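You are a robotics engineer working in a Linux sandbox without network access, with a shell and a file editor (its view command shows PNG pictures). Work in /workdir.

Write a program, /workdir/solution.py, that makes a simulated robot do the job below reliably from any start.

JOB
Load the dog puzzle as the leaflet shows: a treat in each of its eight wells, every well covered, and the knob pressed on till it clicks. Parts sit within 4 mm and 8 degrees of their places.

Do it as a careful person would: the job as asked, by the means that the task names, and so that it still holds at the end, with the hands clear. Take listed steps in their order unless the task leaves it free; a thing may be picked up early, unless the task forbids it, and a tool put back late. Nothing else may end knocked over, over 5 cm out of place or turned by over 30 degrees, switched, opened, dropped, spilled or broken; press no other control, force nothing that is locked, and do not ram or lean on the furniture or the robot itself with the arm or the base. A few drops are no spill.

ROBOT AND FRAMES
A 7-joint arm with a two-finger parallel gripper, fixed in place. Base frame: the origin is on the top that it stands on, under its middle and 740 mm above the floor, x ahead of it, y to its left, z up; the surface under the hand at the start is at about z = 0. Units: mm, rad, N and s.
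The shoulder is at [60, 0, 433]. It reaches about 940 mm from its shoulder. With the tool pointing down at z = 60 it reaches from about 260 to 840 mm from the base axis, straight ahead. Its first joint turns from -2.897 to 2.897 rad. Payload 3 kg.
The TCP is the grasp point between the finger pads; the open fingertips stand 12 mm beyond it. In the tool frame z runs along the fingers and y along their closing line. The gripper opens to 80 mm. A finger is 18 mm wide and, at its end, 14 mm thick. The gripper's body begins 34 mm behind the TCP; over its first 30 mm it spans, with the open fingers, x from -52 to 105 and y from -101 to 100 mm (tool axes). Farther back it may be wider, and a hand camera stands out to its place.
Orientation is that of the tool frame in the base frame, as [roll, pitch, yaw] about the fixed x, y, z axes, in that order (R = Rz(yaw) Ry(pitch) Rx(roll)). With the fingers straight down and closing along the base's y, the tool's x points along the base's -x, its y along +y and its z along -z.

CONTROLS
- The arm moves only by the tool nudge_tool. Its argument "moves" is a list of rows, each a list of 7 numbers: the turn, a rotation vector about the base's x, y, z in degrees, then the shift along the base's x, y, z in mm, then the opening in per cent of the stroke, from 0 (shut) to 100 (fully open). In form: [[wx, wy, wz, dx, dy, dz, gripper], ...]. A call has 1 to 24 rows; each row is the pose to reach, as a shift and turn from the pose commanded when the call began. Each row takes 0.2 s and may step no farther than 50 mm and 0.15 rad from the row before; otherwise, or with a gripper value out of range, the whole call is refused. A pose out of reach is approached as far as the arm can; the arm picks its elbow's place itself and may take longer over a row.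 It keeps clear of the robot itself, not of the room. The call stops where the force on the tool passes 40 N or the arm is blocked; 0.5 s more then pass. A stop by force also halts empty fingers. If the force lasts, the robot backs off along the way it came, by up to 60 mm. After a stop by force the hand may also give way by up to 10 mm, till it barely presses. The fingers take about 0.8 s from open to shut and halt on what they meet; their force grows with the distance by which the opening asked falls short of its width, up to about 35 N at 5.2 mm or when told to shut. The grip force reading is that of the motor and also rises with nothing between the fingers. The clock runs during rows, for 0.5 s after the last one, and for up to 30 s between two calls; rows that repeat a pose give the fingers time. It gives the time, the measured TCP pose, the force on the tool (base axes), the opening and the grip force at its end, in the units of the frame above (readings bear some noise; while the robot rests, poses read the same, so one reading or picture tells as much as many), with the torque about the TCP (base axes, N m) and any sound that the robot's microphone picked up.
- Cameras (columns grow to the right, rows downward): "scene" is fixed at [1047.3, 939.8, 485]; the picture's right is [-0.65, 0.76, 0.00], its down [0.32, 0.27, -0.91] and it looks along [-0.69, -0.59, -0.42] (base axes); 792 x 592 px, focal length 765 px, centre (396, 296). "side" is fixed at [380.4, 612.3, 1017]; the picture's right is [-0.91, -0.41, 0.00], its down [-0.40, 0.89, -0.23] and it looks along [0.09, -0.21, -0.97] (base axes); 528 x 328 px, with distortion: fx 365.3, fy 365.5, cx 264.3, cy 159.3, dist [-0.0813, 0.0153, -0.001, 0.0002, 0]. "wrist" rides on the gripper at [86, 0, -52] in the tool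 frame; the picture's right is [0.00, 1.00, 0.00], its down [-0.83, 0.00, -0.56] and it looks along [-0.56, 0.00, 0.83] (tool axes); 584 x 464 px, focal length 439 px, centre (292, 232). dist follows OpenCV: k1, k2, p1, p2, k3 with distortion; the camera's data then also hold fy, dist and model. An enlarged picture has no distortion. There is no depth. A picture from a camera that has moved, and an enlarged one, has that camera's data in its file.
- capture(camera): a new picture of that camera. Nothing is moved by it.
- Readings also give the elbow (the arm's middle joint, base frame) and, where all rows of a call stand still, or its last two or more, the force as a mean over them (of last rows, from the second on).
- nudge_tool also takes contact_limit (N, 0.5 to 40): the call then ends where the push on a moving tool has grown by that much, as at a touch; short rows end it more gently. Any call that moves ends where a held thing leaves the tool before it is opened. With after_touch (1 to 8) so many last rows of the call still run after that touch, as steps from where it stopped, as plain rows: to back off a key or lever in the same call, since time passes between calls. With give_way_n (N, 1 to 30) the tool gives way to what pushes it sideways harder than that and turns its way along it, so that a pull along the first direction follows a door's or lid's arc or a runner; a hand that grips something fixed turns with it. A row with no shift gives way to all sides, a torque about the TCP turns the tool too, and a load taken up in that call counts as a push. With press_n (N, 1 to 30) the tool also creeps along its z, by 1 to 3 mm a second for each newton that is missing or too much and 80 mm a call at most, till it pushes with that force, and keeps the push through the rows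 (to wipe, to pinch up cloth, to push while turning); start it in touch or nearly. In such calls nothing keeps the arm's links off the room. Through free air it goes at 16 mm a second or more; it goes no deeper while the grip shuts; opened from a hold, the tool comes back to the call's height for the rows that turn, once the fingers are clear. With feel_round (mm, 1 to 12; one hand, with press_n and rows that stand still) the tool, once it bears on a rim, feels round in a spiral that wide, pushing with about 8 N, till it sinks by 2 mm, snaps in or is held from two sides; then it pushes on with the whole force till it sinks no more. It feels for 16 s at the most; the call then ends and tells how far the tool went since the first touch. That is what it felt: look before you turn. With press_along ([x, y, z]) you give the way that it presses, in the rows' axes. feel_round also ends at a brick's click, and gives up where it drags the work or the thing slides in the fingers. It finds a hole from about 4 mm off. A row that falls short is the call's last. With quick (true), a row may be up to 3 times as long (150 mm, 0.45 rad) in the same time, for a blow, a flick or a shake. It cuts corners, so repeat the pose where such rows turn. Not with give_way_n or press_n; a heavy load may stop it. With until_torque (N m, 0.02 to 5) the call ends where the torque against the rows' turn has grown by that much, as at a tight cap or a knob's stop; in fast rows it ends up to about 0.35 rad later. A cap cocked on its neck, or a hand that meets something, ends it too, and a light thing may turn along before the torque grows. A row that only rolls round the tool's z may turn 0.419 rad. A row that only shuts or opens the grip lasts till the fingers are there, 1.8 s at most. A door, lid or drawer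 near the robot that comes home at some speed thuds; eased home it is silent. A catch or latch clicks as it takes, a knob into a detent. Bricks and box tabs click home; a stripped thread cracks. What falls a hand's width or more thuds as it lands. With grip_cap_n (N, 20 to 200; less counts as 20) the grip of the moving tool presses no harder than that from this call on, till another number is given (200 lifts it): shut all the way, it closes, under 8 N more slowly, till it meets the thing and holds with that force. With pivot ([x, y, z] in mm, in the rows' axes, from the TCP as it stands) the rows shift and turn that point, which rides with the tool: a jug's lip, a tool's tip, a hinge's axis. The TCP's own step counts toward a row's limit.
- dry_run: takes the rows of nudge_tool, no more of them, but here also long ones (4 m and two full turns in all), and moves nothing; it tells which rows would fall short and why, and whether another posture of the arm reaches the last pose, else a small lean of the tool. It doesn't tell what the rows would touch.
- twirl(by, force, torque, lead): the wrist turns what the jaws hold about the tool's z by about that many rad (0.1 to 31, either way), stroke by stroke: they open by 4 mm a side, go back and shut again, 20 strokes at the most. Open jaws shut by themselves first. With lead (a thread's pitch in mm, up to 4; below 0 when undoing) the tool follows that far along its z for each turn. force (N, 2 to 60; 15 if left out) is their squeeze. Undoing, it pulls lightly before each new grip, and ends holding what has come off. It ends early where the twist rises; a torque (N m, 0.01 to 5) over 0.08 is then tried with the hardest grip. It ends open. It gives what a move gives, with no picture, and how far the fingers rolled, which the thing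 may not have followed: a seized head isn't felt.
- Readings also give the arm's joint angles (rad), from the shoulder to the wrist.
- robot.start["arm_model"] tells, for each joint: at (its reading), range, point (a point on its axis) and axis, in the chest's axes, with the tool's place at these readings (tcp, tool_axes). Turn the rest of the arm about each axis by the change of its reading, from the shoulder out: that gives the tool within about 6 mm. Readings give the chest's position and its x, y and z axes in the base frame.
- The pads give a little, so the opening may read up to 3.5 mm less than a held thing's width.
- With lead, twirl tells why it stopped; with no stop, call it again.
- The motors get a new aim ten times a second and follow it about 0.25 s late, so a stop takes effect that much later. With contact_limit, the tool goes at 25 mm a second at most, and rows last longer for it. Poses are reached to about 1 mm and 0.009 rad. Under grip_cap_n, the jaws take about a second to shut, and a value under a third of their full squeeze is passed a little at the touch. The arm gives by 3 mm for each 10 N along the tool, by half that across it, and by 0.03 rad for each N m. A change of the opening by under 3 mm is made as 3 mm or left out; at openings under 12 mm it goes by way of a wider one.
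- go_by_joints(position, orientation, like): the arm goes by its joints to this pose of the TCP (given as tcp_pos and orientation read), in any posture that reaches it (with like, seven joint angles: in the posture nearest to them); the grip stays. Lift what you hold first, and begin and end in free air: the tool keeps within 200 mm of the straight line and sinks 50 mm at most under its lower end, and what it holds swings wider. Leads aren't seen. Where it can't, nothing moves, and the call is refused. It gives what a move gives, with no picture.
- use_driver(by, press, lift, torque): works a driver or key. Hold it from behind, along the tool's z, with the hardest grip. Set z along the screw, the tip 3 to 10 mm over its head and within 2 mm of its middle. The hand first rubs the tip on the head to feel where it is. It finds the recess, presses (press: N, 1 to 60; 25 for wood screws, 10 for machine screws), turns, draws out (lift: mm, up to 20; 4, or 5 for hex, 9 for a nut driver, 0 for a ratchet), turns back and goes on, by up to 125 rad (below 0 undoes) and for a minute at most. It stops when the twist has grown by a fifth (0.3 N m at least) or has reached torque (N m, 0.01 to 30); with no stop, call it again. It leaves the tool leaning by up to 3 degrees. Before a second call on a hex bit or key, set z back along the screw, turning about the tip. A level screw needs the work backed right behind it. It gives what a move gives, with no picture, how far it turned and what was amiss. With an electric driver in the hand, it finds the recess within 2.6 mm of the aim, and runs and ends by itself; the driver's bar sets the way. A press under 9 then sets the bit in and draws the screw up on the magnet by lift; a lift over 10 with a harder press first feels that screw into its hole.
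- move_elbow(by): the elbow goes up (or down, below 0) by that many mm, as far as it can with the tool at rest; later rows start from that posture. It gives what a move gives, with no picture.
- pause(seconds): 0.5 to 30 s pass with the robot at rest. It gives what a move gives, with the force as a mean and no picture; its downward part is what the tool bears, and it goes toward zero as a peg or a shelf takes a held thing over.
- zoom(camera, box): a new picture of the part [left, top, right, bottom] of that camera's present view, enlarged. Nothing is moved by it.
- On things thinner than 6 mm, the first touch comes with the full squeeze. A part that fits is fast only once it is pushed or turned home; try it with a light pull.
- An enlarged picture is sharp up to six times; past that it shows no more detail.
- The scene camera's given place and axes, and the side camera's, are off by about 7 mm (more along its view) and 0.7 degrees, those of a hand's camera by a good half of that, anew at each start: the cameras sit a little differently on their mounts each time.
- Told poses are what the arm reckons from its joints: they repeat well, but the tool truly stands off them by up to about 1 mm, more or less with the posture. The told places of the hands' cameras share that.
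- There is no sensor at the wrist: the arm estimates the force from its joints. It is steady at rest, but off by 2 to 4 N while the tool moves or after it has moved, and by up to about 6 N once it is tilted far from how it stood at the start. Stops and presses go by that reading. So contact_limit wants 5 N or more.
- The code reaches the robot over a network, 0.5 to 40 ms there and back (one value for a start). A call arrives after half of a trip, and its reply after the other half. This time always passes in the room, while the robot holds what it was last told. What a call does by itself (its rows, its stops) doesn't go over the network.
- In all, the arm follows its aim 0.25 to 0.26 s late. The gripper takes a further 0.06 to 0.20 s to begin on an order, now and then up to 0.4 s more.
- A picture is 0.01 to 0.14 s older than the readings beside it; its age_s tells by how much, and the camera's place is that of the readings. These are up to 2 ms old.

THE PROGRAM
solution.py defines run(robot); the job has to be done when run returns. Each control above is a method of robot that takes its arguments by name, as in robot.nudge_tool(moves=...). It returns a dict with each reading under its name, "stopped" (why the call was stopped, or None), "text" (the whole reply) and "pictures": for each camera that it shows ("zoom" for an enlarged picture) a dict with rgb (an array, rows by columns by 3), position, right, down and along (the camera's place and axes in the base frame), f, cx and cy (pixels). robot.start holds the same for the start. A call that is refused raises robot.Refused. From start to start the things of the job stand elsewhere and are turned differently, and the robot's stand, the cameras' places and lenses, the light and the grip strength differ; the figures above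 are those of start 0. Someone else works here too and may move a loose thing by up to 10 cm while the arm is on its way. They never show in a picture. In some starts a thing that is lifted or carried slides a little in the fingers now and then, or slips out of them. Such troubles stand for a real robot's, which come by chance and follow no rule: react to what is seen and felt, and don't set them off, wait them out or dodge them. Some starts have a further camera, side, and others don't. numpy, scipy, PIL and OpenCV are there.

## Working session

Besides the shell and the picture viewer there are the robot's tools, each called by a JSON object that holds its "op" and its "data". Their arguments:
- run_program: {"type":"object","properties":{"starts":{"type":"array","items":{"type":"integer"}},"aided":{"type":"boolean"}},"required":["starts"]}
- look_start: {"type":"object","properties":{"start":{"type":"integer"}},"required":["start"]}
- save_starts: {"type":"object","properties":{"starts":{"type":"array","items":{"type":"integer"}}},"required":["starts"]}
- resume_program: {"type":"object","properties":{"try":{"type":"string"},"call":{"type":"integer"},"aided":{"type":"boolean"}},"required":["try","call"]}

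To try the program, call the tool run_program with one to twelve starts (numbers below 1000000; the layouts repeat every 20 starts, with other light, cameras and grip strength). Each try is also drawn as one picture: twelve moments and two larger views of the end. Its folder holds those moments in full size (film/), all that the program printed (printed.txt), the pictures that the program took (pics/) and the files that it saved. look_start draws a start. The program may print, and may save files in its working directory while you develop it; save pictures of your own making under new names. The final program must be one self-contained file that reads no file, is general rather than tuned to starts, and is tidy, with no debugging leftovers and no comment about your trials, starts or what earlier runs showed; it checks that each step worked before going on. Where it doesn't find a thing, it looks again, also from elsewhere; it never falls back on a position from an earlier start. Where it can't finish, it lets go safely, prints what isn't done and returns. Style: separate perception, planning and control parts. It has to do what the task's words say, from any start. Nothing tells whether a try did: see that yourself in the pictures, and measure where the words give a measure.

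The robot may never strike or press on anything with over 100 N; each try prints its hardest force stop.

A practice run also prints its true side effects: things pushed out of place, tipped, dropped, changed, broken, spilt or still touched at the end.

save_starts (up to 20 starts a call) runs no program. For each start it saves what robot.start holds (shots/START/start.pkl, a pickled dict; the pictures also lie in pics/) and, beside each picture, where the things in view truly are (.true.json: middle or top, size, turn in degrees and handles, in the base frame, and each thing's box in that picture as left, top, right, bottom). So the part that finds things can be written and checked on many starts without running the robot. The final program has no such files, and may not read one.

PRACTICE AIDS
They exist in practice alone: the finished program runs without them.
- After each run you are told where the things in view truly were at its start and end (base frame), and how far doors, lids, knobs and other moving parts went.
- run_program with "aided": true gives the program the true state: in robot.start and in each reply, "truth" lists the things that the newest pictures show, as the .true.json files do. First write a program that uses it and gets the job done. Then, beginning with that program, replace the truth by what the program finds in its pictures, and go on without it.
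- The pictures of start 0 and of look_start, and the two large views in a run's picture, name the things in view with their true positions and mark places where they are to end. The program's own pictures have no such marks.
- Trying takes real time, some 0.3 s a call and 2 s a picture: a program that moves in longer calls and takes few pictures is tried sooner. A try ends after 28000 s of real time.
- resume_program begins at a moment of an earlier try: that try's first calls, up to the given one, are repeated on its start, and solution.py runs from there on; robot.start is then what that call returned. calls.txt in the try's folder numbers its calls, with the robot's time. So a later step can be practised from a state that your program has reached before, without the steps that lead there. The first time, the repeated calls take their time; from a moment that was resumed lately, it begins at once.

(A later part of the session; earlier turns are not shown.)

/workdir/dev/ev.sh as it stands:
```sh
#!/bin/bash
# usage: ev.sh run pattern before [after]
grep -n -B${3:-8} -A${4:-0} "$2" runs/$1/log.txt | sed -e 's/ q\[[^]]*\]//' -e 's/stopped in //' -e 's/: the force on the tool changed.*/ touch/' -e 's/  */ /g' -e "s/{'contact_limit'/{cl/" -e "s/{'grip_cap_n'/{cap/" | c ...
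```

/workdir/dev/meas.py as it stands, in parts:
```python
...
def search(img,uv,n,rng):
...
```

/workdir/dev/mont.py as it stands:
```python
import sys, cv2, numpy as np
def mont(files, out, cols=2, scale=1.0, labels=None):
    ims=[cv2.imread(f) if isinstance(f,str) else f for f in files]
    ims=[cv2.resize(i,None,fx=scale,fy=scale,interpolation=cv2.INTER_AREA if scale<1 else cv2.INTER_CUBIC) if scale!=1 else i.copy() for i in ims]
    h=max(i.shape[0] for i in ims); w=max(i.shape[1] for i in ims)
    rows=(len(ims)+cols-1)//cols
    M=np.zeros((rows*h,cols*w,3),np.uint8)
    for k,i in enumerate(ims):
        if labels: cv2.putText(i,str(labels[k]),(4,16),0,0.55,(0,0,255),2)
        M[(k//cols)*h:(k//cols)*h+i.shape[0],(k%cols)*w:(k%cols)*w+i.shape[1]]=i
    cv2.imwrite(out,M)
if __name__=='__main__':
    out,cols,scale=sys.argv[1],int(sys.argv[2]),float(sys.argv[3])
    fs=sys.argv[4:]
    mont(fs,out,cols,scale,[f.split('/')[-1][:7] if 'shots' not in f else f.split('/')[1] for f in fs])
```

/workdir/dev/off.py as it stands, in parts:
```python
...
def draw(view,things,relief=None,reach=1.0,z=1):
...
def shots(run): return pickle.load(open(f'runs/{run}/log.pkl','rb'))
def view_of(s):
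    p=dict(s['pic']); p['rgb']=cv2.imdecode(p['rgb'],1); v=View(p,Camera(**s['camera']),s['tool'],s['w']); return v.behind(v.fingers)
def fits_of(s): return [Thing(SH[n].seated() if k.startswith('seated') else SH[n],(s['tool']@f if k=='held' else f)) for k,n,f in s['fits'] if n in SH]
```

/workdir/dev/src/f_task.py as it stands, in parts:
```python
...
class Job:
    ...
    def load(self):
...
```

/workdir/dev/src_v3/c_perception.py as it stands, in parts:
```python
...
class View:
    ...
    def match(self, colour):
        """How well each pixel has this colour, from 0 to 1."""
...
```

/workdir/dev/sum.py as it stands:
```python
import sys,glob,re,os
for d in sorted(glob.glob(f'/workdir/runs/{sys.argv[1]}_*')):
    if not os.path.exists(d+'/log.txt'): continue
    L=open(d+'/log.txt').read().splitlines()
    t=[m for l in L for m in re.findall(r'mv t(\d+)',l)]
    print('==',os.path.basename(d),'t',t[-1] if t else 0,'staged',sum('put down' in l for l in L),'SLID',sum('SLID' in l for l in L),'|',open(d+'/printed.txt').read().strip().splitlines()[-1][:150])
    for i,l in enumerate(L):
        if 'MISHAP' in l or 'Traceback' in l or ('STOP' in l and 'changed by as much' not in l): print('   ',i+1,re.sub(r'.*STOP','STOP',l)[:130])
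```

{"op": "run_program", "data": {"starts": [60,61,62,63,64,65,66,67,68,69]}}

```text
start 60: the program ran to its end; ended at 580 s after 508 calls; force stops 0; side effects: none; picture: runs/022_start60/film.png
truly, at the start (base frame, mm): dog puzzle base middle [410.0, 355.0, 34.0], turned -180.0 degrees; meaty dog treat middle [700.0, 393.0, 8.0], turned -78.0 degrees; meaty dog treat middle [559.0, 230.0, 16.0], turned 13.0 degrees; meaty dog treat middle [520.0, 225.0, 16.0], turned -48.0 degrees; meaty dog treat middle [644.0, 258.0, 16.0], turned -99.0 degrees; meaty dog treat middle [591.0, 448.0, 16.0], turned -171.0 degrees; meaty dog treat middle [610.0, 191.0, 8.0], turned 30.0 degrees; meaty dog treat middle [457.0, 211.0, 8.0], turned 111.0 degrees; meaty dog treat middle [696.0, 286.0, 8.0], turned -86.0 degrees; sliding cover middle [705.0, 507.0, 18.0], turned -60.0 degrees; sliding cover middle [540.0, 508.0, 22.0], turned -180.0 degrees; stop block middle [453.0, 551.0, 24.0], turned -1.0 degrees; hiding cup middle [179.0, 257.0, 30.0], turned -46.0 degrees; hiding cup middle [200.0, 350.0, 30.0], turned -180.0 degrees; hiding cup middle [200.0, 430.0, 30.0], turned -180.0 degrees; swivel bone middle [184.0, 534.0, 15.0], turned 55.0 degrees
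truly, at the end (base frame, mm): dog puzzle base middle [410.0, 355.0, 34.0], turned -180.0 degrees; meaty dog treat middle [437.0, 315.0, 22.0], turned -65.0 degrees; meaty dog treat middle [462.0, 415.0, 22.0], turned 33.0 degrees; meaty dog treat middle [410.0, 414.0, 22.0], turned -17.0 degrees; meaty dog treat middle [358.0, 415.0, 22.0], turned -66.0 degrees; meaty dog treat middle [374.0, 289.0, 22.0], turned -175.0 degrees; meaty dog treat middle [511.0, 314.0, 22.0], turned 57.0 degrees; meaty dog treat middle [313.0, 289.0, 22.0], turned 127.0 degrees; meaty dog treat middle [343.0, 347.0, 22.0], turned 164.0 degrees; sliding cover middle [357.0, 415.0, 48.0], turned 0.0 degrees; sliding cover middle [463.0, 415.0, 48.0], turned -180.0 degrees; stop block middle [411.0, 415.0, 50.0], turned 0.0 degrees; hiding cup middle [374.0, 290.0, 56.0], turned -62.0 degrees; hiding cup middle [314.0, 290.0, 56.0], turned 164.0 degrees; hiding cup middle [344.0, 348.0, 56.0], turned 152.0 degrees; swivel bone middle [475.0, 316.0, 41.0], turned 0.0 degrees
The puzzle is loaded.

start 61: the program ran to its end; ended at 566 s after 485 calls; force stops 0; side effects: none; picture: runs/022_start61/film.png
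truly, at the start (base frame, mm): dog puzzle base middle [355.0, 490.0, 34.0], turned 90.0 degrees; meaty dog treat middle [227.0, 301.0, 16.0], turned 144.0 degrees; meaty dog treat middle [335.0, 193.0, 8.0], turned 176.0 degrees; meaty dog treat middle [221.0, 359.0, 16.0], turned -37.0 degrees; meaty dog treat middle [384.0, 195.0, 8.0], turned 76.0 degrees; meaty dog treat middle [461.0, 197.0, 8.0], turned -68.0 degrees; meaty dog treat middle [519.0, 272.0, 16.0], turned -135.0 degrees; meaty dog treat middle [248.0, 254.0, 16.0], turned 38.0 degrees; meaty dog treat middle [464.0, 283.0, 16.0], turned -58.0 degrees; sliding cover middle [518.0, 204.0, 18.0], turned 72.0 degrees; sliding cover middle [508.0, 360.0, 22.0], turned 90.0 degrees; stop block middle [547.0, 455.0, 24.0], turned -128.0 degrees; hiding cup middle [246.0, 705.0, 30.0], turned 110.0 degrees; hiding cup middle [350.0, 700.0, 30.0], turned 90.0 degrees; hiding cup middle [441.0, 701.0, 30.0], turned -141.0 degrees; swivel bone middle [515.0, 650.0, 15.0], turned 90.0 degrees
truly, at the end (base frame, mm): dog puzzle base middle [355.0, 490.0, 34.0], turned 90.0 degrees; meaty dog treat middle [415.0, 437.0, 22.0], turned 139.0 degrees; meaty dog treat middle [347.0, 557.0, 22.0], turned -177.0 degrees; meaty dog treat middle [315.0, 389.0, 22.0], turned -83.0 degrees; meaty dog treat middle [289.0, 587.0, 22.0], turned 120.0 degrees; meaty dog treat middle [289.0, 526.0, 22.0], turned -34.0 degrees; meaty dog treat middle [416.0, 543.0, 22.0], turned -104.0 degrees; meaty dog treat middle [415.0, 491.0, 22.0], turned 43.0 degrees; meaty dog treat middle [316.0, 463.0, 22.0], turned -43.0 degrees; sliding cover middle [416.0, 544.0, 48.0], turned 90.0 degrees; sliding cover middle [415.0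, 438.0, 48.0], turned 89.0 degrees; stop block middle [414.0, 490.0, 50.0], turned -90.0 degrees; hiding cup middle [348.0, 558.0, 56.0], turned 93.0 degrees; hiding cup middle [290.0, 588.0, 56.0], turned 88.0 degrees; hiding cup middle [290.0, 527.0, 56.0], turned -140.0 degrees; swivel bone middle [314.0, 427.0, 41.0], turned 90.0 degrees
The puzzle is loaded.

start 62: the program ran to its end; ended at 729 s after 648 calls; force stops 0; side effects: none; picture: runs/022_start62/film.png
truly, at the start (base frame, mm): dog puzzle base middle [460.0, 305.0, 34.0], turned 180.0 degrees; meaty dog treat middle [692.0, 143.0, 8.0], turned -167.0 degrees; meaty dog treat middle [539.0, 436.0, 16.0], turned -54.0 degrees; meaty dog treat middle [636.0, 392.0, 16.0], turned -67.0 degrees; meaty dog treat middle [686.0, 436.0, 16.0], turned -55.0 degrees; meaty dog treat middle [655.0, 274.0, 16.0], turned -78.0 degrees; meaty dog treat middle [763.0, 284.0, 8.0], turned -102.0 degrees; meaty dog treat middle [626.0, 210.0, 16.0], turned 163.0 degrees; meaty dog treat middle [650.0, 428.0, 16.0], turned -1.0 degrees; sliding cover middle [776.0, 448.0, 14.0], turned -180.0 degrees; sliding cover middle [590.0, 458.0, 22.0], turned 180.0 degrees; stop block middle [511.0, 516.0, 23.0], turned 46.0 degrees; hiding cup middle [250.0, 220.0, 30.0], turned 180.0 degrees; hiding cup middle [250.0, 300.0, 30.0], turned 180.0 degrees; hiding cup middle [250.0, 380.0, 30.0], turned 180.0 degrees; swivel bone middle [278.0, 477.0, 15.0], turned 24.0 degrees
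truly, at the end (base frame, mm): dog puzzle base middle [460.0, 305.0, 34.0], turned -180.0 degrees; meaty dog treat middle [561.0, 265.0, 22.0], turned 164.0 degrees; meaty dog treat middle [394.0, 296.0, 22.0], turned -61.0 degrees; meaty dog treat middle [424.0, 239.0, 22.0], turned -72.0 degrees; meaty dog treat middle [513.0, 364.0, 22.0], turned -41.0 degrees; meaty dog treat middle [363.0, 238.0, 22.0], turned -63.0 degrees; meaty dog treat middle [486.0, 265.0, 22.0], turned -104.0 degrees; meaty dog treat middle [407.0, 365.0, 22.0], turned -171.0 degrees; meaty dog treat middle [459.0, 364.0, 22.0], turned 12.0 degrees; sliding cover middle [407.0, 366.0, 48.0], turned 0.0 degrees; sliding cover middle [513.0, 365.0, 48.0], turned 180.0 degrees; stop block middle [460.0, 365.0, 50.0], turned 0.0 degrees; hiding cup middle [425.0, 239.0, 56.0], turned 163.0 degrees; hiding cup middle [363.0, 239.0, 56.0], turned 169.0 degrees; hiding cup middle [394.0, 297.0, 56.0], turned 164.0 degrees; swivel bone middle [524.0, 266.0, 41.0], turned 0.0 degrees
Looking again: the right slider can't be put in as it is held.
Looking again: the cup 2 would not go in.
The puzzle is loaded.

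start 63: the program ran to its end; ended at 617 s after 538 calls; force stops 0; side effects: none; picture: runs/022_start63/film.png
truly, at the start (base frame, mm): dog puzzle base middle [460.0, 205.0, 34.0], turned -180.0 degrees; meaty dog treat middle [788.0, 377.0, 8.0], turned -174.0 degrees; meaty dog treat middle [689.0, 277.0, 16.0], turned 19.0 degrees; meaty dog treat middle [579.0, 389.0, 16.0], turned -65.0 degrees; meaty dog treat middle [804.0, 106.0, 8.0], turned 101.0 degrees; meaty dog treat middle [742.0, 251.0, 8.0], turned 88.0 degrees; meaty dog treat middle [632.0, 143.0, 16.0], turned 108.0 degrees; meaty dog treat middle [623.0, 277.0, 16.0], turned -90.0 degrees; meaty dog treat middle [687.0, 137.0, 16.0], turned 22.0 degrees; sliding cover middle [675.0, 358.0, 22.0], turned -180.0 degrees; sliding cover middle [674.0, 53.0, 19.0], turned -81.0 degrees; stop block middle [499.0, 385.0, 24.0], turned 59.0 degrees; hiding cup middle [250.0, 120.0, 30.0], turned -180.0 degrees; hiding cup middle [250.0, 200.0, 30.0], turned -180.0 degrees; hiding cup middle [259.0, 269.0, 30.0], turned -121.0 degrees; swivel bone middle [300.0, 365.0, 15.0], turned -180.0 degrees
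truly, at the end (base frame, mm): dog puzzle base middle [460.0, 205.0, 34.0], turned -180.0 degrees; meaty dog treat middle [362.0, 135.0, 22.0], turned -133.0 degrees; meaty dog treat middle [486.0, 165.0, 22.0], turned 17.0 degrees; meaty dog treat middle [559.0, 164.0, 22.0], turned 100.0 degrees; meaty dog treat middle [394.0, 197.0, 22.0], turned 8.0 degrees; meaty dog treat middle [512.0, 265.0, 22.0], turned 47.0 degrees; sliding cover middle [513.0, 265.0, 48.0], turned -180.0 degrees; sliding cover middle [407.0, 265.0, 48.0], turned 0.0 degrees; stop block middle [461.0, 266.0, 50.0], turned 0.0 degrees; hiding cup middle [425.0, 139.0, 56.0], turned 167.0 degrees; hiding cup middle [364.0, 140.0, 56.0], turned 152.0 degrees; hiding cup middle [394.0, 197.0, 56.0], turned -150.0 degrees; swivel bone middle [525.0, 165.0, 41.0], turned -180.0 degrees; post knob middle [524.0, 165.0, 58.0], turned 1.0 degrees; prep board middle [460.0, 240.0, 4.0], turned -180.0 degrees; dog puzzle leaflet middle [381.0, -116.0, 133.0], turned -175.0 degrees
Looking again: the cup has moved.
The puzzle is loaded.

start 64: the program ran to its end; ended at 616 s after 536 calls; force stops 0; side effects: none; picture: runs/022_start64/film.png
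truly, at the start (base frame, mm): dog puzzle base middle [410.0, 255.0, 34.0], turned -180.0 degrees; meaty dog treat middle [719.0, 162.0, 8.0], turned -16.0 degrees; meaty dog treat middle [586.0, 97.0, 8.0], turned -147.0 degrees; meaty dog treat middle [684.0, 343.0, 8.0], turned -14.0 degrees; meaty dog treat middle [729.0, 319.0, 8.0], turned 102.0 degrees; meaty dog treat middle [533.0, 110.0, 9.0], turned -1.0 degrees; meaty dog treat middle [759.0, 355.0, 8.0], turned 178.0 degrees; meaty dog treat middle [587.0, 179.0, 16.0], turned 76.0 degrees; meaty dog treat middle [575.0, 262.0, 16.0], turned -17.0 degrees; sliding cover middle [656.0, 163.0, 22.0], turned 133.0 degrees; sliding cover middle [464.0, 107.0, 19.0], turned -22.0 degrees; stop block middle [450.0, 412.0, 24.0], turned -180.0 degrees; hiding cup middle [217.0, 151.0, 30.0], turned 101.0 degrees; hiding cup middle [200.0, 250.0, 30.0], turned -180.0 degrees; hiding cup middle [200.0, 330.0, 30.0], turned -180.0 degrees; swivel bone middle [201.0, 440.0, 15.0], turned -179.0 degrees
truly, at the end (base frame, mm): dog puzzle base middle [410.0, 255.0, 34.0], turned -180.0 degrees; meaty dog treat middle [510.0, 214.0, 22.0], turned -20.0 degrees; meaty dog treat middle [437.0, 215.0, 22.0], turned -101.0 degrees; meaty dog treat middle [375.0, 189.0, 22.0], turned -9.0 degrees; meaty dog treat middle [462.0, 315.0, 22.0], turned 114.0 degrees; meaty dog treat middle [344.0, 247.0, 22.0], turned -109.0 degrees; meaty dog treat middle [312.0, 189.0, 22.0], turned -132.0 degrees; meaty dog treat middle [411.0, 315.0, 22.0], turned 96.0 degrees; meaty dog treat middle [358.0, 316.0, 22.0], turned 1.0 degrees; sliding cover middle [463.0, 315.0, 48.0], turned 180.0 degrees; sliding cover middle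 [357.0, 316.0, 48.0], turned 0.0 degrees; stop block middle [410.0, 315.0, 50.0], turned 180.0 degrees; hiding cup middle [344.0, 248.0, 56.0], turned 115.0 degrees; hiding cup middle [313.0, 190.0, 56.0], turned 151.0 degrees; hiding cup middle [374.0, 190.0, 56.0], turned 150.0 degrees; swivel bone middle [475.0, 215.0, 41.0], turned -180.0 degrees
The puzzle is loaded.

start 65: the program ran to its end; ended at 623 s after 525 calls; force stops 0; side effects: none; picture: runs/022_start65/film.png
truly, at the start (base frame, mm): dog puzzle base middle [401.0, 166.0, 34.0], turned 85.0 degrees; meaty dog treat middle [708.0, 189.0, 8.0], turned 168.0 degrees; meaty dog treat middle [648.0, 131.0, 16.0], turned 114.0 degrees; meaty dog treat middle [626.0, 47.0, 8.0], turned 53.0 degrees; meaty dog treat middle [626.0, 94.0, 16.0], turned 22.0 degrees; meaty dog treat middle [716.0, 274.0, 8.0], turned 98.0 degrees; meaty dog treat middle [538.0, 61.0, 9.0], turned 163.0 degrees; meaty dog treat middle [586.0, 89.0, 16.0], turned 73.0 degrees; meaty dog treat middle [708.0, 337.0, 8.0], turned -122.0 degrees; sliding cover middle [559.0, 279.0, 22.0], turned 86.0 degrees; sliding cover middle [540.0, 358.0, 22.0], turned -180.0 degrees; stop block middle [450.0, 362.0, 24.0], turned -180.0 degrees; hiding cup middle [222.0, 106.0, 30.0], turned -30.0 degrees; hiding cup middle [200.0, 200.0, 30.0], turned -180.0 degrees; hiding cup middle [200.0, 280.0, 30.0], turned -180.0 degrees; swivel bone middle [263.0, 384.0, 15.0], turned -148.0 degrees
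truly, at the end (base frame, mm): dog puzzle base middle [401.0, 166.0, 34.0], turned 85.0 degrees; meaty dog treat middle [357.0, 140.0, 22.0], turned -157.0 degrees; meaty dog treat middle [338.0, 207.0, 22.0], turned 135.0 degrees; meaty dog treat middle [457.0, 108.0, 22.0], turned 59.0 degrees; meaty dog treat middle [462.0, 160.0, 22.0], turned 39.0 degrees; meaty dog treat middle [343.0, 268.0, 22.0], turned 118.0 degrees; meaty dog treat middle [399.0, 233.0, 22.0], turned 169.0 degrees; meaty dog treat middle [465.0, 213.0, 22.0], turned 84.0 degrees; meaty dog treat middle [353.0, 69.0, 22.0], turned -142.0 degrees; sliding cover middle [466.0, 214.0, 48.0], turned 85.0 degrees; sliding cover middle [456.0, 108.0, 47.0], turned 85.0 degrees; stop block middle [461.0, 161.0, 50.0], turned -95.0 degrees; hiding cup middle [399.0, 234.0, 56.0], turned -21.0 degrees; hiding cup middle [343.0, 269.0, 56.0], turned 161.0 degrees; hiding cup middle [339.0, 208.0, 56.0], turned 159.0 degrees; swivel bone middle [357.0, 106.0, 41.0], turned -94.0 degrees
Looking again: the slider has moved.
The puzzle is loaded.

start 66: the program ran to its end; ended at 633 s after 539 calls; force stops 0; side effects: none; picture: runs/022_start66/film.png
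truly, at the start (base frame, mm): dog puzzle base middle [458.0, 166.0, 33.0], turned 93.0 degrees; meaty dog treat middle [692.0, 109.0, 16.0], turned 55.0 degrees; meaty dog treat middle [708.0, 388.0, 16.0], turned 19.0 degrees; meaty dog treat middle [746.0, 221.0, 8.0], turned -161.0 degrees; meaty dog treat middle [699.0, 156.0, 16.0], turned -138.0 degrees; meaty dog treat middle [689.0, 38.0, 8.0], turned 152.0 degrees; meaty dog treat middle [653.0, 382.0, 16.0], turned 148.0 degrees; meaty dog treat middle [793.0, 276.0, 8.0], turned -125.0 degrees; meaty dog treat middle [692.0, 196.0, 16.0], turned 179.0 degrees; sliding cover middle [798.0, 375.0, 14.0], turned 160.0 degrees; sliding cover middle [612.0, 127.0, 22.0], turned 80.0 degrees; stop block middle [479.0, 365.0, 24.0], turned -143.0 degrees; hiding cup middle [268.0, 135.0, 30.0], turned -40.0 degrees; hiding cup middle [270.0, 209.0, 30.0], turned -9.0 degrees; hiding cup middle [250.0, 280.0, 30.0], turned -180.0 degrees; swivel bone middle [286.0, 377.0, 15.0], turned -5.0 degrees
truly, at the end (base frame, mm): dog puzzle base middle [458.0, 166.0, 33.0], turned 93.0 degrees; meaty dog treat middle [387.0, 259.0, 22.0], turned 82.0 degrees; meaty dog treat middle [424.0, 63.0, 20.0], turned -5.0 degrees; meaty dog treat middle [420.0, 137.0, 21.0], turned -128.0 degrees; meaty dog treat middle [391.0, 198.0, 21.0], turned -124.0 degrees; meaty dog treat middle [522.0, 116.0, 20.0], turned 169.0 degrees; meaty dog treat middle [519.0, 169.0, 21.0], turned 129.0 degrees; meaty dog treat middle [446.0, 232.0, 22.0], turned -106.0 degrees; meaty dog treat middle [516.0, 221.0, 22.0], turned -167.0 degrees; sliding cover middle [516.0, 222.0, 47.0], turned 93.0 degrees; sliding cover middle [521.0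, 116.0, 46.0], turned 93.0 degrees; stop block middle [519.0, 169.0, 49.0], turned -87.0 degrees; hiding cup middle [391.0, 199.0, 55.0], turned -37.0 degrees; hiding cup middle [447.0, 232.0, 56.0], turned -21.0 degrees; hiding cup middle [387.0, 259.0, 56.0], turned 168.0 degrees; swivel bone middle [422.0, 100.0, 39.0], turned -87.0 degrees
Looking again: the bone has moved.
The puzzle is loaded.

start 67: the program ran to its end; ended at 619 s after 526 calls; force stops 0; side effects: none; picture: runs/022_start67/film.png
truly, at the start (base frame, mm): dog puzzle base middle [355.0, 490.0, 34.0], turned 90.0 degrees; meaty dog treat middle [236.0, 255.0, 16.0], turned -122.0 degrees; meaty dog treat middle [457.0, 326.0, 16.0], turned 85.0 degrees; meaty dog treat middle [193.0, 209.0, 8.0], turned 87.0 degrees; meaty dog treat middle [358.0, 177.0, 8.0], turned 86.0 degrees; meaty dog treat middle [475.0, 292.0, 16.0], turned -1.0 degrees; meaty dog treat middle [202.0, 168.0, 8.0], turned -20.0 degrees; meaty dog treat middle [350.0, 323.0, 16.0], turned 26.0 degrees; meaty dog treat middle [304.0, 195.0, 8.0], turned 149.0 degrees; sliding cover middle [483.0, 209.0, 19.0], turned -133.0 degrees; sliding cover middle [532.0, 383.0, 22.0], turned -164.0 degrees; stop block middle [544.0, 476.0, 24.0], turned 146.0 degrees; hiding cup middle [270.0, 700.0, 30.0], turned 90.0 degrees; hiding cup middle [350.0, 700.0, 30.0], turned 90.0 degrees; hiding cup middle [437.0, 720.0, 30.0], turned -40.0 degrees; swivel bone middle [515.0, 650.0, 15.0], turned 90.0 degrees
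truly, at the end (base frame, mm): dog puzzle base middle [355.0, 490.0, 34.0], turned 90.0 degrees; meaty dog treat middle [315.0, 387.0, 22.0], turned -150.0 degrees; meaty dog treat middle [315.0, 462.0, 22.0], turned 100.0 degrees; meaty dog treat middle [294.0, 531.0, 22.0], turned 74.0 degrees; meaty dog treat middle [347.0, 556.0, 22.0], turned 58.0 degrees; meaty dog treat middle [415.0, 438.0, 22.0], turned 21.0 degrees; meaty dog treat middle [289.0, 588.0, 22.0], turned 9.0 degrees; meaty dog treat middle [416.0, 490.0, 22.0], turned 39.0 degrees; meaty dog treat middle [415.0, 542.0, 22.0], turned 141.0 degrees; sliding cover middle [415.0, 544.0, 48.0], turned -90.0 degrees; sliding cover middle [416.0, 437.0, 48.0], turned -90.0 degrees; stop block middle [415.0, 490.0, 50.0], turned 90.0 degrees; hiding cup middle [290.0, 588.0, 56.0], turned 86.0 degrees; hiding cup middle [290.0, 527.0, 56.0], turned 86.0 degrees; hiding cup middle [346.0, 557.0, 56.0], turned -40.0 degrees; swivel bone middle [315.0, 427.0, 41.0], turned 90.0 degrees
Looking again: the slider has moved.
The puzzle is loaded.

start 68: the program ran to its end; ended at 553 s after 484 calls; force stops 0; side effects: none; picture: runs/022_start68/film.png
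truly, at the start (base frame, mm): dog puzzle base middle [410.0, 355.0, 34.0], turned -180.0 degrees; meaty dog treat middle [513.0, 490.0, 16.0], turned 158.0 degrees; meaty dog treat middle [498.0, 228.0, 16.0], turned -134.0 degrees; meaty dog treat middle [475.0, 492.0, 16.0], turned -49.0 degrees; meaty dog treat middle [592.0, 226.0, 16.0], turned -162.0 degrees; meaty dog treat middle [710.0, 364.0, 8.0], turned 38.0 degrees; meaty dog treat middle [648.0, 268.0, 16.0], turned 34.0 degrees; meaty dog treat middle [657.0, 231.0, 16.0], turned 35.0 degrees; meaty dog treat middle [558.0, 188.0, 8.0], turned -38.0 degrees; sliding cover middle [728.0, 443.0, 14.0], turned 73.0 degrees; sliding cover middle [632.0, 535.0, 22.0], turned 106.0 degrees; stop block middle [424.0, 573.0, 22.0], turned 107.0 degrees; hiding cup middle [221.0, 248.0, 30.0], turned -98.0 degrees; hiding cup middle [200.0, 350.0, 30.0], turned -180.0 degrees; hiding cup middle [182.0, 523.0, 30.0], turned 139.0 degrees; swivel bone middle [316.0, 538.0, 15.0], turned -41.0 degrees
truly, at the end (base frame, mm): dog puzzle base middle [410.0, 355.0, 34.0], turned -180.0 degrees; meaty dog treat middle [357.0, 415.0, 22.0], turned 166.0 degrees; meaty dog treat middle [510.0, 315.0, 22.0], turned -108.0 degrees; meaty dog treat middle [410.0, 415.0, 22.0], turned -44.0 degrees; meaty dog treat middle [437.0, 315.0, 22.0], turned -137.0 degrees; meaty dog treat middle [344.0, 346.0, 22.0], turned 84.0 degrees; meaty dog treat middle [463.0, 415.0, 22.0], turned 56.0 degrees; meaty dog treat middle [374.0, 289.0, 22.0], turned 64.0 degrees; meaty dog treat middle [313.0, 289.0, 22.0], turned 27.0 degrees; sliding cover middle [357.0, 415.0, 48.0], turned 0.0 degrees; sliding cover middle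 [463.0, 416.0, 48.0], turned -180.0 degrees; stop block middle [411.0, 415.0, 50.0], turned -180.0 degrees; hiding cup middle [374.0, 290.0, 56.0], turned -111.0 degrees; hiding cup middle [343.0, 348.0, 56.0], turned 165.0 degrees; hiding cup middle [313.0, 289.0, 56.0], turned 110.0 degrees; swivel bone middle [474.0, 316.0, 41.0], turned 0.0 degrees
The puzzle is loaded.

start 69: the program ran to its end; ended at 643 s after 543 calls; force stops 0; side effects: none; picture: runs/022_start69/film.png
truly, at the start (base frame, mm): dog puzzle base middle [454.0, 209.0, 34.0], turned -168.0 degrees; meaty dog treat middle [559.0, 429.0, 16.0], turned 6.0 degrees; meaty dog treat middle [795.0, 157.0, 8.0], turned 39.0 degrees; meaty dog treat middle [756.0, 204.0, 8.0], turned 102.0 degrees; meaty dog treat middle [764.0, 241.0, 8.0], turned -114.0 degrees; meaty dog treat middle [701.0, 99.0, 9.0], turned 0.0 degrees; meaty dog treat middle [797.0, 348.0, 8.0], turned -13.0 degrees; meaty dog treat middle [575.0, 368.0, 16.0], turned -124.0 degrees; meaty dog treat middle [757.0, 295.0, 8.0], turned -46.0 degrees; sliding cover middle [684.0, 214.0, 22.0], turned -52.0 degrees; sliding cover middle [755.0, 410.0, 18.0], turned -22.0 degrees; stop block middle [500.0, 412.0, 24.0], turned -180.0 degrees; hiding cup middle [250.0, 170.0, 30.0], turned -180.0 degrees; hiding cup middle [250.0, 250.0, 30.0], turned -180.0 degrees; hiding cup middle [250.0, 330.0, 30.0], turned -180.0 degrees; swivel bone middle [300.0, 415.0, 15.0], turned -180.0 degrees
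truly, at the end (base frame, mm): dog puzzle base middle [454.0, 209.0, 34.0], turned -168.0 degrees; meaty dog treat middle [389.0, 256.0, 22.0], turned 0.0 degrees; meaty dog treat middle [492.0, 278.0, 22.0], turned 50.0 degrees; meaty dog treat middle [489.0, 176.0, 22.0], turned 109.0 degrees; meaty dog treat middle [431.0, 137.0, 22.0], turned -117.0 degrees; meaty dog treat middle [391.0, 188.0, 22.0], turned -38.0 degrees; meaty dog treat middle [372.0, 126.0, 22.0], turned -46.0 degrees; meaty dog treat middle [441.0, 268.0, 22.0], turned -128.0 degrees; meaty dog treat middle [559.0, 191.0, 22.0], turned -40.0 degrees; sliding cover middle [493.0, 279.0, 48.0], turned 12.0 degrees; sliding cover middle [389.0, 256.0, 48.0], turned 12.0 degrees; stop block middle [442.0, 268.0, 50.0], turned -168.0 degrees; hiding cup middle [434.0, 138.0, 56.0], turned 163.0 degrees; hiding cup middle [374.0, 125.0, 56.0], turned 147.0 degrees; hiding cup middle [391.0, 188.0, 56.0], turned 149.0 degrees; swivel bone middle [526.0, 184.0, 41.0], turned -168.0 degrees
Looking again: the treat 7 does not sit right.
The puzzle is loaded.
```

```bash
cd /workdir && python3 dev/sum.py 022; grep -c snap runs/022_*/log.txt | tr '\n' ' '; W=150 dev/ev.sh 022_start62 "can't be put" 14 0; echo; W=150 dev/ev.sh 022_start62 "would not go in" 70 0 | grep -v " view \|  mv.*[0-9] $" | grep "gap\|held\|puzzle\|plan\|touch" | head -40
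```

```text
== 022_start60 t 580 staged 1 SLID 1 | The puzzle is loaded.
== 022_start61 t 566 staged 0 SLID 0 | The puzzle is loaded.
    421 STOP stopped in row 3: the held thing left the tool; the commanded pose is now the measured one
== 022_start62 t 728 staged 2 SLID 2 | The puzzle is loaded.
    376 MISHAP the right slider can't be put in as it is held
    495 STOP stopped in row 2: the held thing left the tool; the commanded pose is now the measured one
    633 MISHAP the cup 2 would not go in
== 022_start63 t 616 staged 1 SLID 0 | The puzzle is loaded.
    471 MISHAP the cup has moved
== 022_start64 t 616 staged 2 SLID 0 | The puzzle is loaded.
    639 STOP stopped in row 3: the held thing left the tool; the commanded pose is now the measured one
== 022_start65 t 622 staged 0 SLID 2 | The puzzle is loaded.
    310 MISHAP the slider has moved
== 022_start66 t 633 staged 0 SLID 0 | The puzzle is loaded.
    567 MISHAP the bone has moved
== 022_start67 t 618 staged 0 SLID 2 | The puzzle is loaded.
    318 MISHAP the slider has moved
== 022_start68 t 553 staged 0 SLID 0 | The puzzle is loaded.
    581 STOP stopped in row 3: the held thing left the tool; the commanded pose is now the measured one
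== 022_start69 t 643 staged 1 SLID 2 | The puzzle is loaded.
    273 MISHAP the treat 7 does not sit right
runs/022_start60/log.txt:1 runs/022_start61/log.txt:1 runs/022_start62/log.txt:1 runs/022_start63/log.txt:1 runs/022_start64/log.txt:1 runs/022_start65/log.txt:1 runs/022_start66/log.txt:1 runs/022_start67/log.txt:1 runs/022_start68/log.txt:1 runs/022_start69/log.txt:1 362- mv t312 [770.6 446.4 25.4] e[ 0.2 0.1 -0. ] 0.2 F[-1.8, 2.1, 1.3] w24.1/18.5 
363- mv t314 [770.6 446.4 25.4] e[ 0.2 0.2 -0. ] 0.3 F[-1.7, 2.2, 1.3] w24.1/35.6 
364- mv t316 [770.6 446.4 103.4] e[ 0.1 0.3 -0.1] 0.3 F[0.6, -0.4, -0.9] w24.1/36.0 
365- mv t320 [455.4 364.7 119.9] e[-0.1 0.8 0.1] 0.0 F[-0.3, -0.1, -1.1] w24.1/36.0 
366-elbow [ 1.48 0.74 -0.73 2.34 -0.64 -0.11 -1.52] [ 1.06 0.6 -0.37 2.21 -1.46 0.14 -0.92] None [ 1. -0.6 -0.1]
367- view 60 (real 433)
368-held slider [-1.8 0.4 17.6] h15.7 t136.5 sc 0.41 d[0.3 0.4 4.7] r[ -3.4 -15.7 11.7] 0.12 0.41 SLID
369-puzzle puzzle [458.4 304.6 33.7] h179.8 t0.1 sc 0.95 d[-0.9 -0.1 -0.4] r[-0. 0. 0.]
370- mv t327 [466.6 365.2 106.6] e[-0. -0.3 -0.3] 0.2 F[0.5, -0.2, -0.8] w23.8/35.7 
371- mv t328 [469.4 365.3 106.6] e[-0.4 0.4 0.3] 0.3 F[0.5, -1.5, -1.3] w23.8/36.1 
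372- mv t330 [469.4 365.3 76.6] e[-0.4 -0.3 -0.2] 0.3 F[0.0, 0.4, 0.1] w23.8/35.8 
373- view 61 (real 442)
374-held slider [ 1.4 1. 12.4] h20.7 t143.7 sc 0.92 d[ 3.2 0.6 -5.1] r[-2. 7. 5.2] 0.58 0.92 SLID
375-puzzle puzzle [459.1 304.5 33.3] h179.7 t0.2 sc 0.84 d[ 0.7 -0. -0.4] r[-0. -0. -0.1]
376:MISHAP the right slider can't be put in as it is held

563-held cup [ 0.7 -0. 22.5] h-117.1 t179.8 sc 0.79 d[ 0.1 -0. -0.1] r[-0. 0. 0.] 0.79 0.81 
564-puzzle puzzle [459.4 304. 33.9] h179.9 t0.2 sc 0.89 d[-0.2 0.1 -0.2] r[-0. -0. 0.1]
567-held cup [ 0.8 -0.3 22.2] h-117.0 t179.8 sc 0.84 d[ 0.2 -0.3 -0.3] r[0. 0. 0.1] 0.84 0.84 
568-puzzle puzzle [456.1 303.7 34.3] h179.8 t0.1 sc 0.69 d[-3.3 -0.2 0.4] r[-0.1 -0.2 -0.1]
570- mv t506 [359.2 239. 76.1] e[0.9 0.1 9.6] 0.3 F[0.4, 0.1, -0.2] w19.4/34.9 {cl: 7.0} STOP row 4 touch
571-gap [0.9 0.1 7.1]
575-held cup [ 1. 0.2 22.3] h-117.0 t179.8 sc 0.79 d[0.1 0.5 0.1] r[-0.1 0. -0. ] 0.79 0.8 
576-puzzle puzzle [456.1 303.9 34.7] h179.8 t0.2 sc 0.76 d[-0.1 0.1 0.5] r[-0.1 -0.1 -0. ]
579-held cup [ 0.7 0.2 22.2] h-117.0 t179.7 sc 0.86 d[-0.2 0.1 -0. ] r[-0. 0. 0.] 0.86 0.86 
580-puzzle puzzle [454.9 303.7 35. ] h179.7 t0.3 sc 0.70 d[-1.2 -0.2 0.3] r[-0.1 -0.2 -0.1]
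582- mv t512 [358. 238.7 76.6] e[0.3 0.6 9. ] 0.2 F[-2.0, 0.2, -0.4] w19.4/34.4 {cl: 7.0} STOP row 5 touch
583-gap [0.3 0.6 6.5]
587-held cup [ 0.9 0.4 22.5] h-116.9 t179.7 sc 0.78 d[0.1 0.1 0.3] r[-0. 0. 0.] 0.78 0.78 
588-puzzle puzzle [455.8 303.8 34.8] h179.8 t0.4 sc 0.79 d[ 0.9 0.1 -0.2] r[-0. 0. 0.]
591-held cup [ 0.7 0.1 22.2] h-116.9 t179.7 sc 0.88 d[-0.2 -0.3 -0.3] r[-0. 0. 0.1] 0.88 0.88 
592-puzzle puzzle [455.2 303.7 34.9] h179.7 t0.4 sc 0.77 d[-0.6 -0. 0.1] r[-0. -0. -0.]
594- mv t519 [359.4 238.9 76.5] e[ 0.1 -0.4 9.2] 0.3 F[-0.1, -0.7, -2.1] w19.4/34.2 {cl: 7.0} STOP row 4 touch
595-gap [ 0.1 -0.4 6.7]
599-held cup [ 1.4 0.3 21.9] h-116.9 t179.6 sc 0.77 d[ 0.7 0.2 -0.3] r[-0.1 0.1 -0. ] 0.77 0.8 
600-puzzle puzzle [456. 303.6 34.9] h179.8 t0.4 sc 0.80 d[ 0.8 -0.1 0.1] r[-0. 0. 0.]
603-held cup [ 1.3 0.1 21.9] h-116.8 t179.5 sc 0.86 d[-0.1 -0.1 0. ] r[-0. 0. 0.] 0.86 0.89 
604-puzzle puzzle [455.1 303.5 35.2] h179.7 t0.4 sc 0.72 d[-0.9 -0.1 0.2] r[-0. -0.1 -0. ]
606- mv t525 [357. 239.1 76.4] e[0.2 0. 9.2] 0.5 F[-0.5, -0.2, 1.1] w19.4/34.7 {cl: 7.0} STOP row 4 touch
607-gap [0.2 0. 6.7]
611-held cup [ 1.2 0.2 22. ] h-116.8 t179.4 sc 0.77 d[-0.1 0.1 0. ] r[-0.1 0. 0. ] 0.77 0.8 
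612-puzzle puzzle [456.1 303.8 35. ] h179.7 t0.4 sc 0.79 d[ 1. 0.2 -0.2] r[-0. 0. 0.]
615-held cup [ 1.3 0.6 22.2] h-116.9 t179.4 sc 0.89 d[0.1 0.4 0.3] r[-0.1 0. -0. ] 0.89 0.9 
616-puzzle puzzle [454.9 303.7 35.1] h179.7 t0.5 sc 0.71 d[-1.2 -0. 0.2] r[-0. -0.1 -0. ]
618- mv t532 [358.4 240.3 76.7] e[ 0.5 -0.6 8.9] 0.2 F[1.6, -0.4, 0.1] w19.4/35.3 {cl: 7.0} STOP row 4 touch
619-gap [ 0.5 -0.6 6.4]
623-held cup [ 1.3 0.4 21.9] h-116.9 t179.3 sc 0.77 d[ 0. -0.2 -0.3] r[-0. 0.1 -0. ] 0.77 0.79 
624-puzzle puzzle [455.9 303.6 35. ] h179.7 t0.4 sc 0.79 d[ 1. -0.1 -0.2] r[ 0. 0.1 -0. ]
627-held cup [ 1.3 0.3 22.1] h-116.9 t179.3 sc 0.88 d[-0. -0.2 0.2] r[-0. 0. 0.] 0.88 0.89 
628-puzzle puzzle [454.9 303.6 35.2] h179.7 t0.5 sc 0.71 d[-1. -0.1 0.2] r[-0. -0. -0.]
630- mv t538 [358.1 237.8 76.6] e[0. 0.1 8.7] 0.3 F[0.3, -0.7, -0.3] w19.4/34.5 {cl: 7.0} STOP row 5 touch
631-gap [0. 0.1 6.2]
```

```bash
cd /workdir && cat > /tmp/v.py <<'EOF'
exec(open('dev/off.py').read())
import re
L=open('runs/022_start62/log.txt').read().splitlines()
vs=[int(re.search(r'view (\d+)',l).group(1)) for l in L[555:570] if ' view ' in l]; print(vs)
S=shots('022_start62')
ims=[draw(view_of(S[k]),fits_of(S[k]),z=1.25) for k in vs[-2:]+[60,61]]
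cv2.imwrite('dev/img/p.png',np.vstack([np.hstack(ims[:2]),np.hstack(ims[2:])]))
EOF
python3 /tmp/v.py; sed -n 352,361p runs/022_start62/log.txt | cut -c1-170; for r in 61 62 64 68; do W=140 dev/ev.sh 022_start$r "left the tool" 2 2; done
```

```text
[94, 95]
plan right slider [775. 448.  13.] cost 23.2/32.9  [ 32. 839.  26. 166.  -7. -27.] [ 43. 537.  60. 155. -12. -25.] 40
  mv t305 [771.  446.3  49.9] e[-0.3 -0.   0.1] 0.1 F[-1.0, 0.3, -0.2] w40.5/0.1 q[ 0.5  1.5  0.1  0.8 -0.5  0.4 -2.6]   
 view 59 (real 413)
part slider [774.7 447.8  13. ] h0.1 t0.1 sc 0.89 d[-0.5  0.1 -0.4] r[ 0.  -0.   0.2] [0.89, 0.41] [0.88, 0.39]
dry would fall short: row 12, 13 (row 12: joint 2, 7 at its end (1 is at the shoulder); short by 16.0 mm and 1.728 rad; another posture of the arm reaches
plan right slider [775. 448.  13.] cost 22.9/32.7  [ 32. 839.  25. 166.  -7. -27.] [ 43. 537.  60. 155. -12. -25.] 40
  mv t306 [770.6 446.4  49.4] e[ 0.1 -0.1  0.5] 0.2 F[-0.7, -0.3, -0.3] w40.5/0.1 q[ 0.5  1.5  0.1  0.8 -0.5  0.4 -2.6]   
  mv t307 [770.6 446.4  49.5] e[ 0.  -0.   0.4] 0.2 F[-0.7, -0.4, -0.3] w40.5/0.0 q[ 0.5  1.5  0.1  0.8 -0.5  0.4 -2.6]   
  mv t309 [770.6 446.4  25.4] e[ 0.3 -0.  -0. ] 0.2 F[-4.0, 0.2, 5.1] w40.1/0.0 q[ 0.5  1.6  0.1  0.6 -0.5  0.5 -2.6] {'contact_limit': 8}  
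  mv t311 [770.6 446.4  25.4] e[ 0.1  0.2 -0. ] 0.2 F[-1.8, 2.1, 1.1] w25.2/0.0 q[ 0.5  1.6  0.1  0.6 -0.5  0.5 -2.6]   
419- mv t391 [546.7 454.8 37.4] e[-0.6 0.1 -0.3] 0.1 F[-1.1, -0.5, -1.1] w36.3/0.0 {cl: 8} 
420- mv t393 [546.7 454.8 37.4] e[-0.1 0.6 -0.1] 0.1 F[-1.8, -0.3, -0.6] w21.4/0.1 
421: mv t394 [546.7 454.8 37.4] e[-0.1 0.6 -0.2] 0.1 F[-1.7, -0.3, -0.6] w16.6/37.9 STOP row 3: the held thing left the tool; the commanded 
422- mv t395 [546.6 455.4 37.2] e[0. 0. 0.] 0.0 F[-1.6, -0.3, -0.4] w16.6/38.0 
423- mv t397 [546.6 455.4 91.2] e[-0.2 0. 0.2] 0.0 F[-1.9, 0.4, -0.9] w16.6/38.2 
493- mv t444 [510.7 520. 36.3] e[ 0.3 0.6 -0. ] 0.3 F[0.3, 1.0, 2.0] w36.4/0.1 {cl: 8} 
494- mv t445 [510.7 520. 36.3] e[ 0.3 0.6 -0. ] 0.3 F[0.3, 0.9, 1.9] w21.4/0.1 
495: mv t446 [510.7 520. 36.3] e[ 0.3 0.5 -0. ] 0.3 F[0.3, 0.8, 1.8] w16.3/37.3 STOP row 2: the held thing left the tool; the commanded pose
496- mv t447 [511. 520.5 36.3] e[0.1 0.1 0. ] 0.1 F[0.3, 0.9, 1.9] w16.3/36.7 
497- mv t448 [511. 520.5 54.3] e[ 0.2 -0.1 -0.1] 0.0 F[1.0, 1.6, 0.0] w16.3/37.3 
637- mv t577 [396.5 403.1 23.2] e[ 0.4 0.2 -0.2] 0.3 F[2.1, 1.3, 2.9] w42.7/0.1 {cl: 8} 
638- mv t578 [396.5 403.1 23.2] e[ 0.3 0.2 -0.2] 0.3 F[1.9, 1.4, 3.1] w26.6/0.1 
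639: mv t580 [396.5 403.1 23.2] e[ 0.3 0.2 -0.2] 0.3 F[2.2, 0.9, 3.0] w22.4/36.7 STOP row 3: the held thing left the tool; the commanded pos
640- mv t581 [396.8 403.3 23. ] e[0. 0. 0.] 0.0 F[2.1, 1.2, 2.9] w22.4/36.6 
641- mv t582 [396.8 403.3 95. ] e[ 0. -0.3 -0.3] 0.0 F[1.1, 2.6, 1.7] w22.4/36.9 
579- mv t514 [417.8 504.1 23.2] e[ 0.2 0.1 -0.2] 0.1 F[-0.9, 0.7, -0.8] w42.7/0.0 {cl: 8} 
580- mv t515 [417.8 504.1 23.2] e[ 0.2 0.1 -0.3] 0.1 F[-0.9, 0.9, -1.0] w26.6/0.1 
581: mv t517 [417.8 504.1 23.2] e[ 0.2 0.1 -0.3] 0.1 F[-0.9, 0.8, -0.9] w22.4/33.2 STOP row 3: the held thing left the tool; the commanded p
582- mv t518 [418. 504.2 22.9] e[0. 0. 0.] 0.0 F[-0.8, 0.5, -0.8] w22.4/34.3 
583- mv t520 [418. 504.2 94.9] e[ 0. -0.1 0.3] 0.0 F[-0.1, 1.1, -1.3] w22.4/34.1 
```

View /workdir/dev/img/p.png

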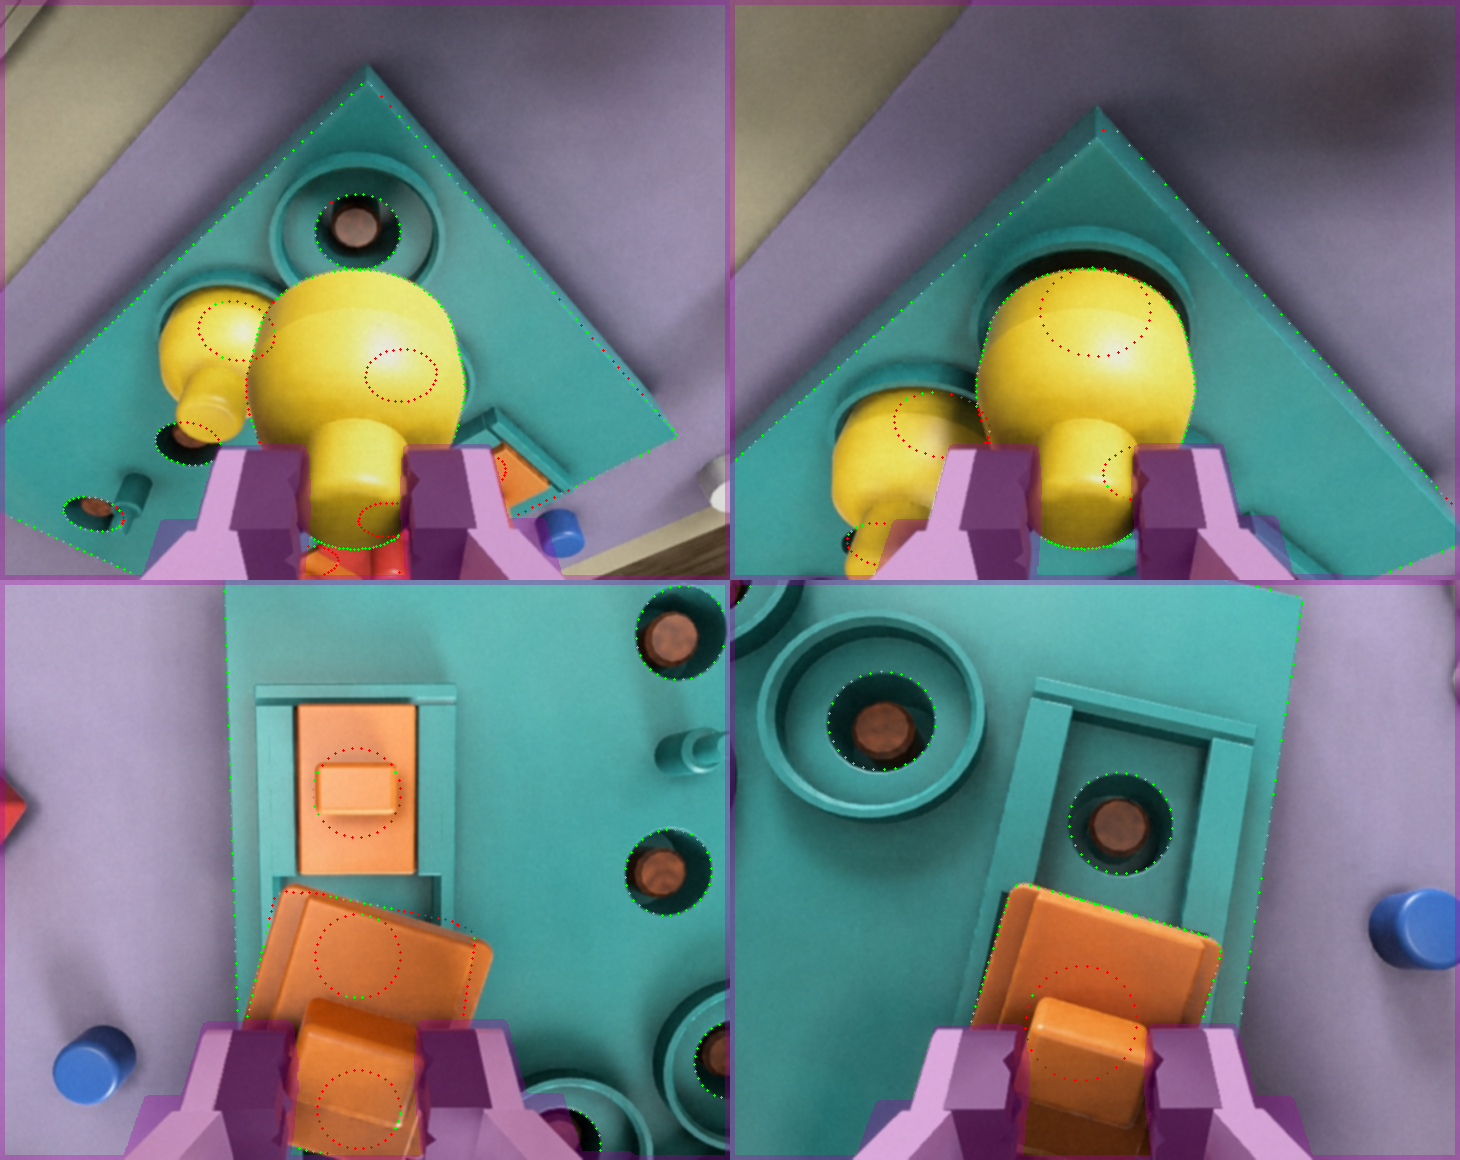

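```bash
cd /workdir && python3 - <<'EOF'
import re,glob,collections,json
D=collections.defaultdict(list)
for f in sorted(glob.glob('runs/022_*/log.txt'))+sorted(glob.glob('runs/021_*/log.txt')):
    L=open(f).read().splitlines(); name=None
    for i,l in enumerate(L):
        m=re.match(r'plan (\D+)',l)
        if m: name=m.group(1).split()[-1]
        if "'contact_limit': 8" in l:
            ws=[re.search(r' w([\d.]+)/([\d.]+)',x) for x in L[i+1:i+3]]
            if all(ws) and (name=='treat' or '022' in f): D[name].append((float(ws[1].group(1)),float(ws[1].group(2))))
for k,v in D.items():
    print(k,len(v))
    c=collections.defaultdict(list)
    for w,F in v: c[w].append(F)
    print('  ',{w:(len(F),min(F),max(F)) for w,F in sorted(c.items())})
t=json.load(open(glob.glob('shots/*/pics/*scene.true.json')[0]))
t=t if isinstance(t,list) else t.get('things',t)
print([ (x['name'],x.get('size')) for x in t if 'treat' in x['name']][:3])
EOF
```

```text
treat 139
   {16.0: (22, 3.6, 5.6), 16.1: (39, 3.2, 5.3), 16.2: (34, 2.9, 5.2), 16.3: (26, 3.2, 4.7), 16.4: (17, 3.1, 4.4), 20.2: (1, 0.1, 0.1)}
[ 71
   {13.5: (12, 17.8, 20.3), 13.6: (19, 16.7, 20.8), 13.7: (8, 16.7, 21.6), 16.1: (1, 42.9, 42.9), 16.2: (1, 30.3, 30.3), 16.3: (2, 37.3, 43.7), 16.5: (1, 48.8, 48.8), 16.6: (1, 37.9, 37.9), 16.7: (2, 11.1, 12.3), 16.8: (1, 11.2, 11.2), 16.9: (1, 11.2, 11.2), 17.4: (1, 0.1, 0.1), 22.4: (2, 33.2, 36.7), 22.8: (1, 29.4, 29.4), 23.0: (1, 18.1, 18.1), 23.2: (3, 16.8, 21.6), 23.4: (1, 18.2, 18.2), 23.5: (2, 17.1, 17.7), 24.1: (1, 18.5, 18.5), 29.6: (1, 17.5, 17.5), 29.7: (2, 16.6, 18.4), 29.8: (4, 17.1, 19.6), 29.9: (3, 18.5, 19.2)}
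cup 31
   {19.0: (2, 34.3, 39.4), 19.1: (1, 34.4, 34.4), 19.2: (1, 32.9, 32.9), 19.3: (2, 35.4, 40.0), 19.4: (2, 34.1, 35.7), 19.6: (2, 10.7, 12.9), 19.7: (2, 8.2, 9.6), 19.8: (13, 8.6, 12.2), 19.9: (1, 8.7, 8.7), 20.0: (1, 3.4, 3.4), 20.1: (1, 2.6, 2.6), 20.2: (3, 2.0, 2.6)}
[('meaty dog treat', [17.0, 17.0, 16.0]), ('meaty dog treat', [17.0, 17.0, 16.0]), ('meaty dog treat', [17.0, 17.0, 16.0])]
```

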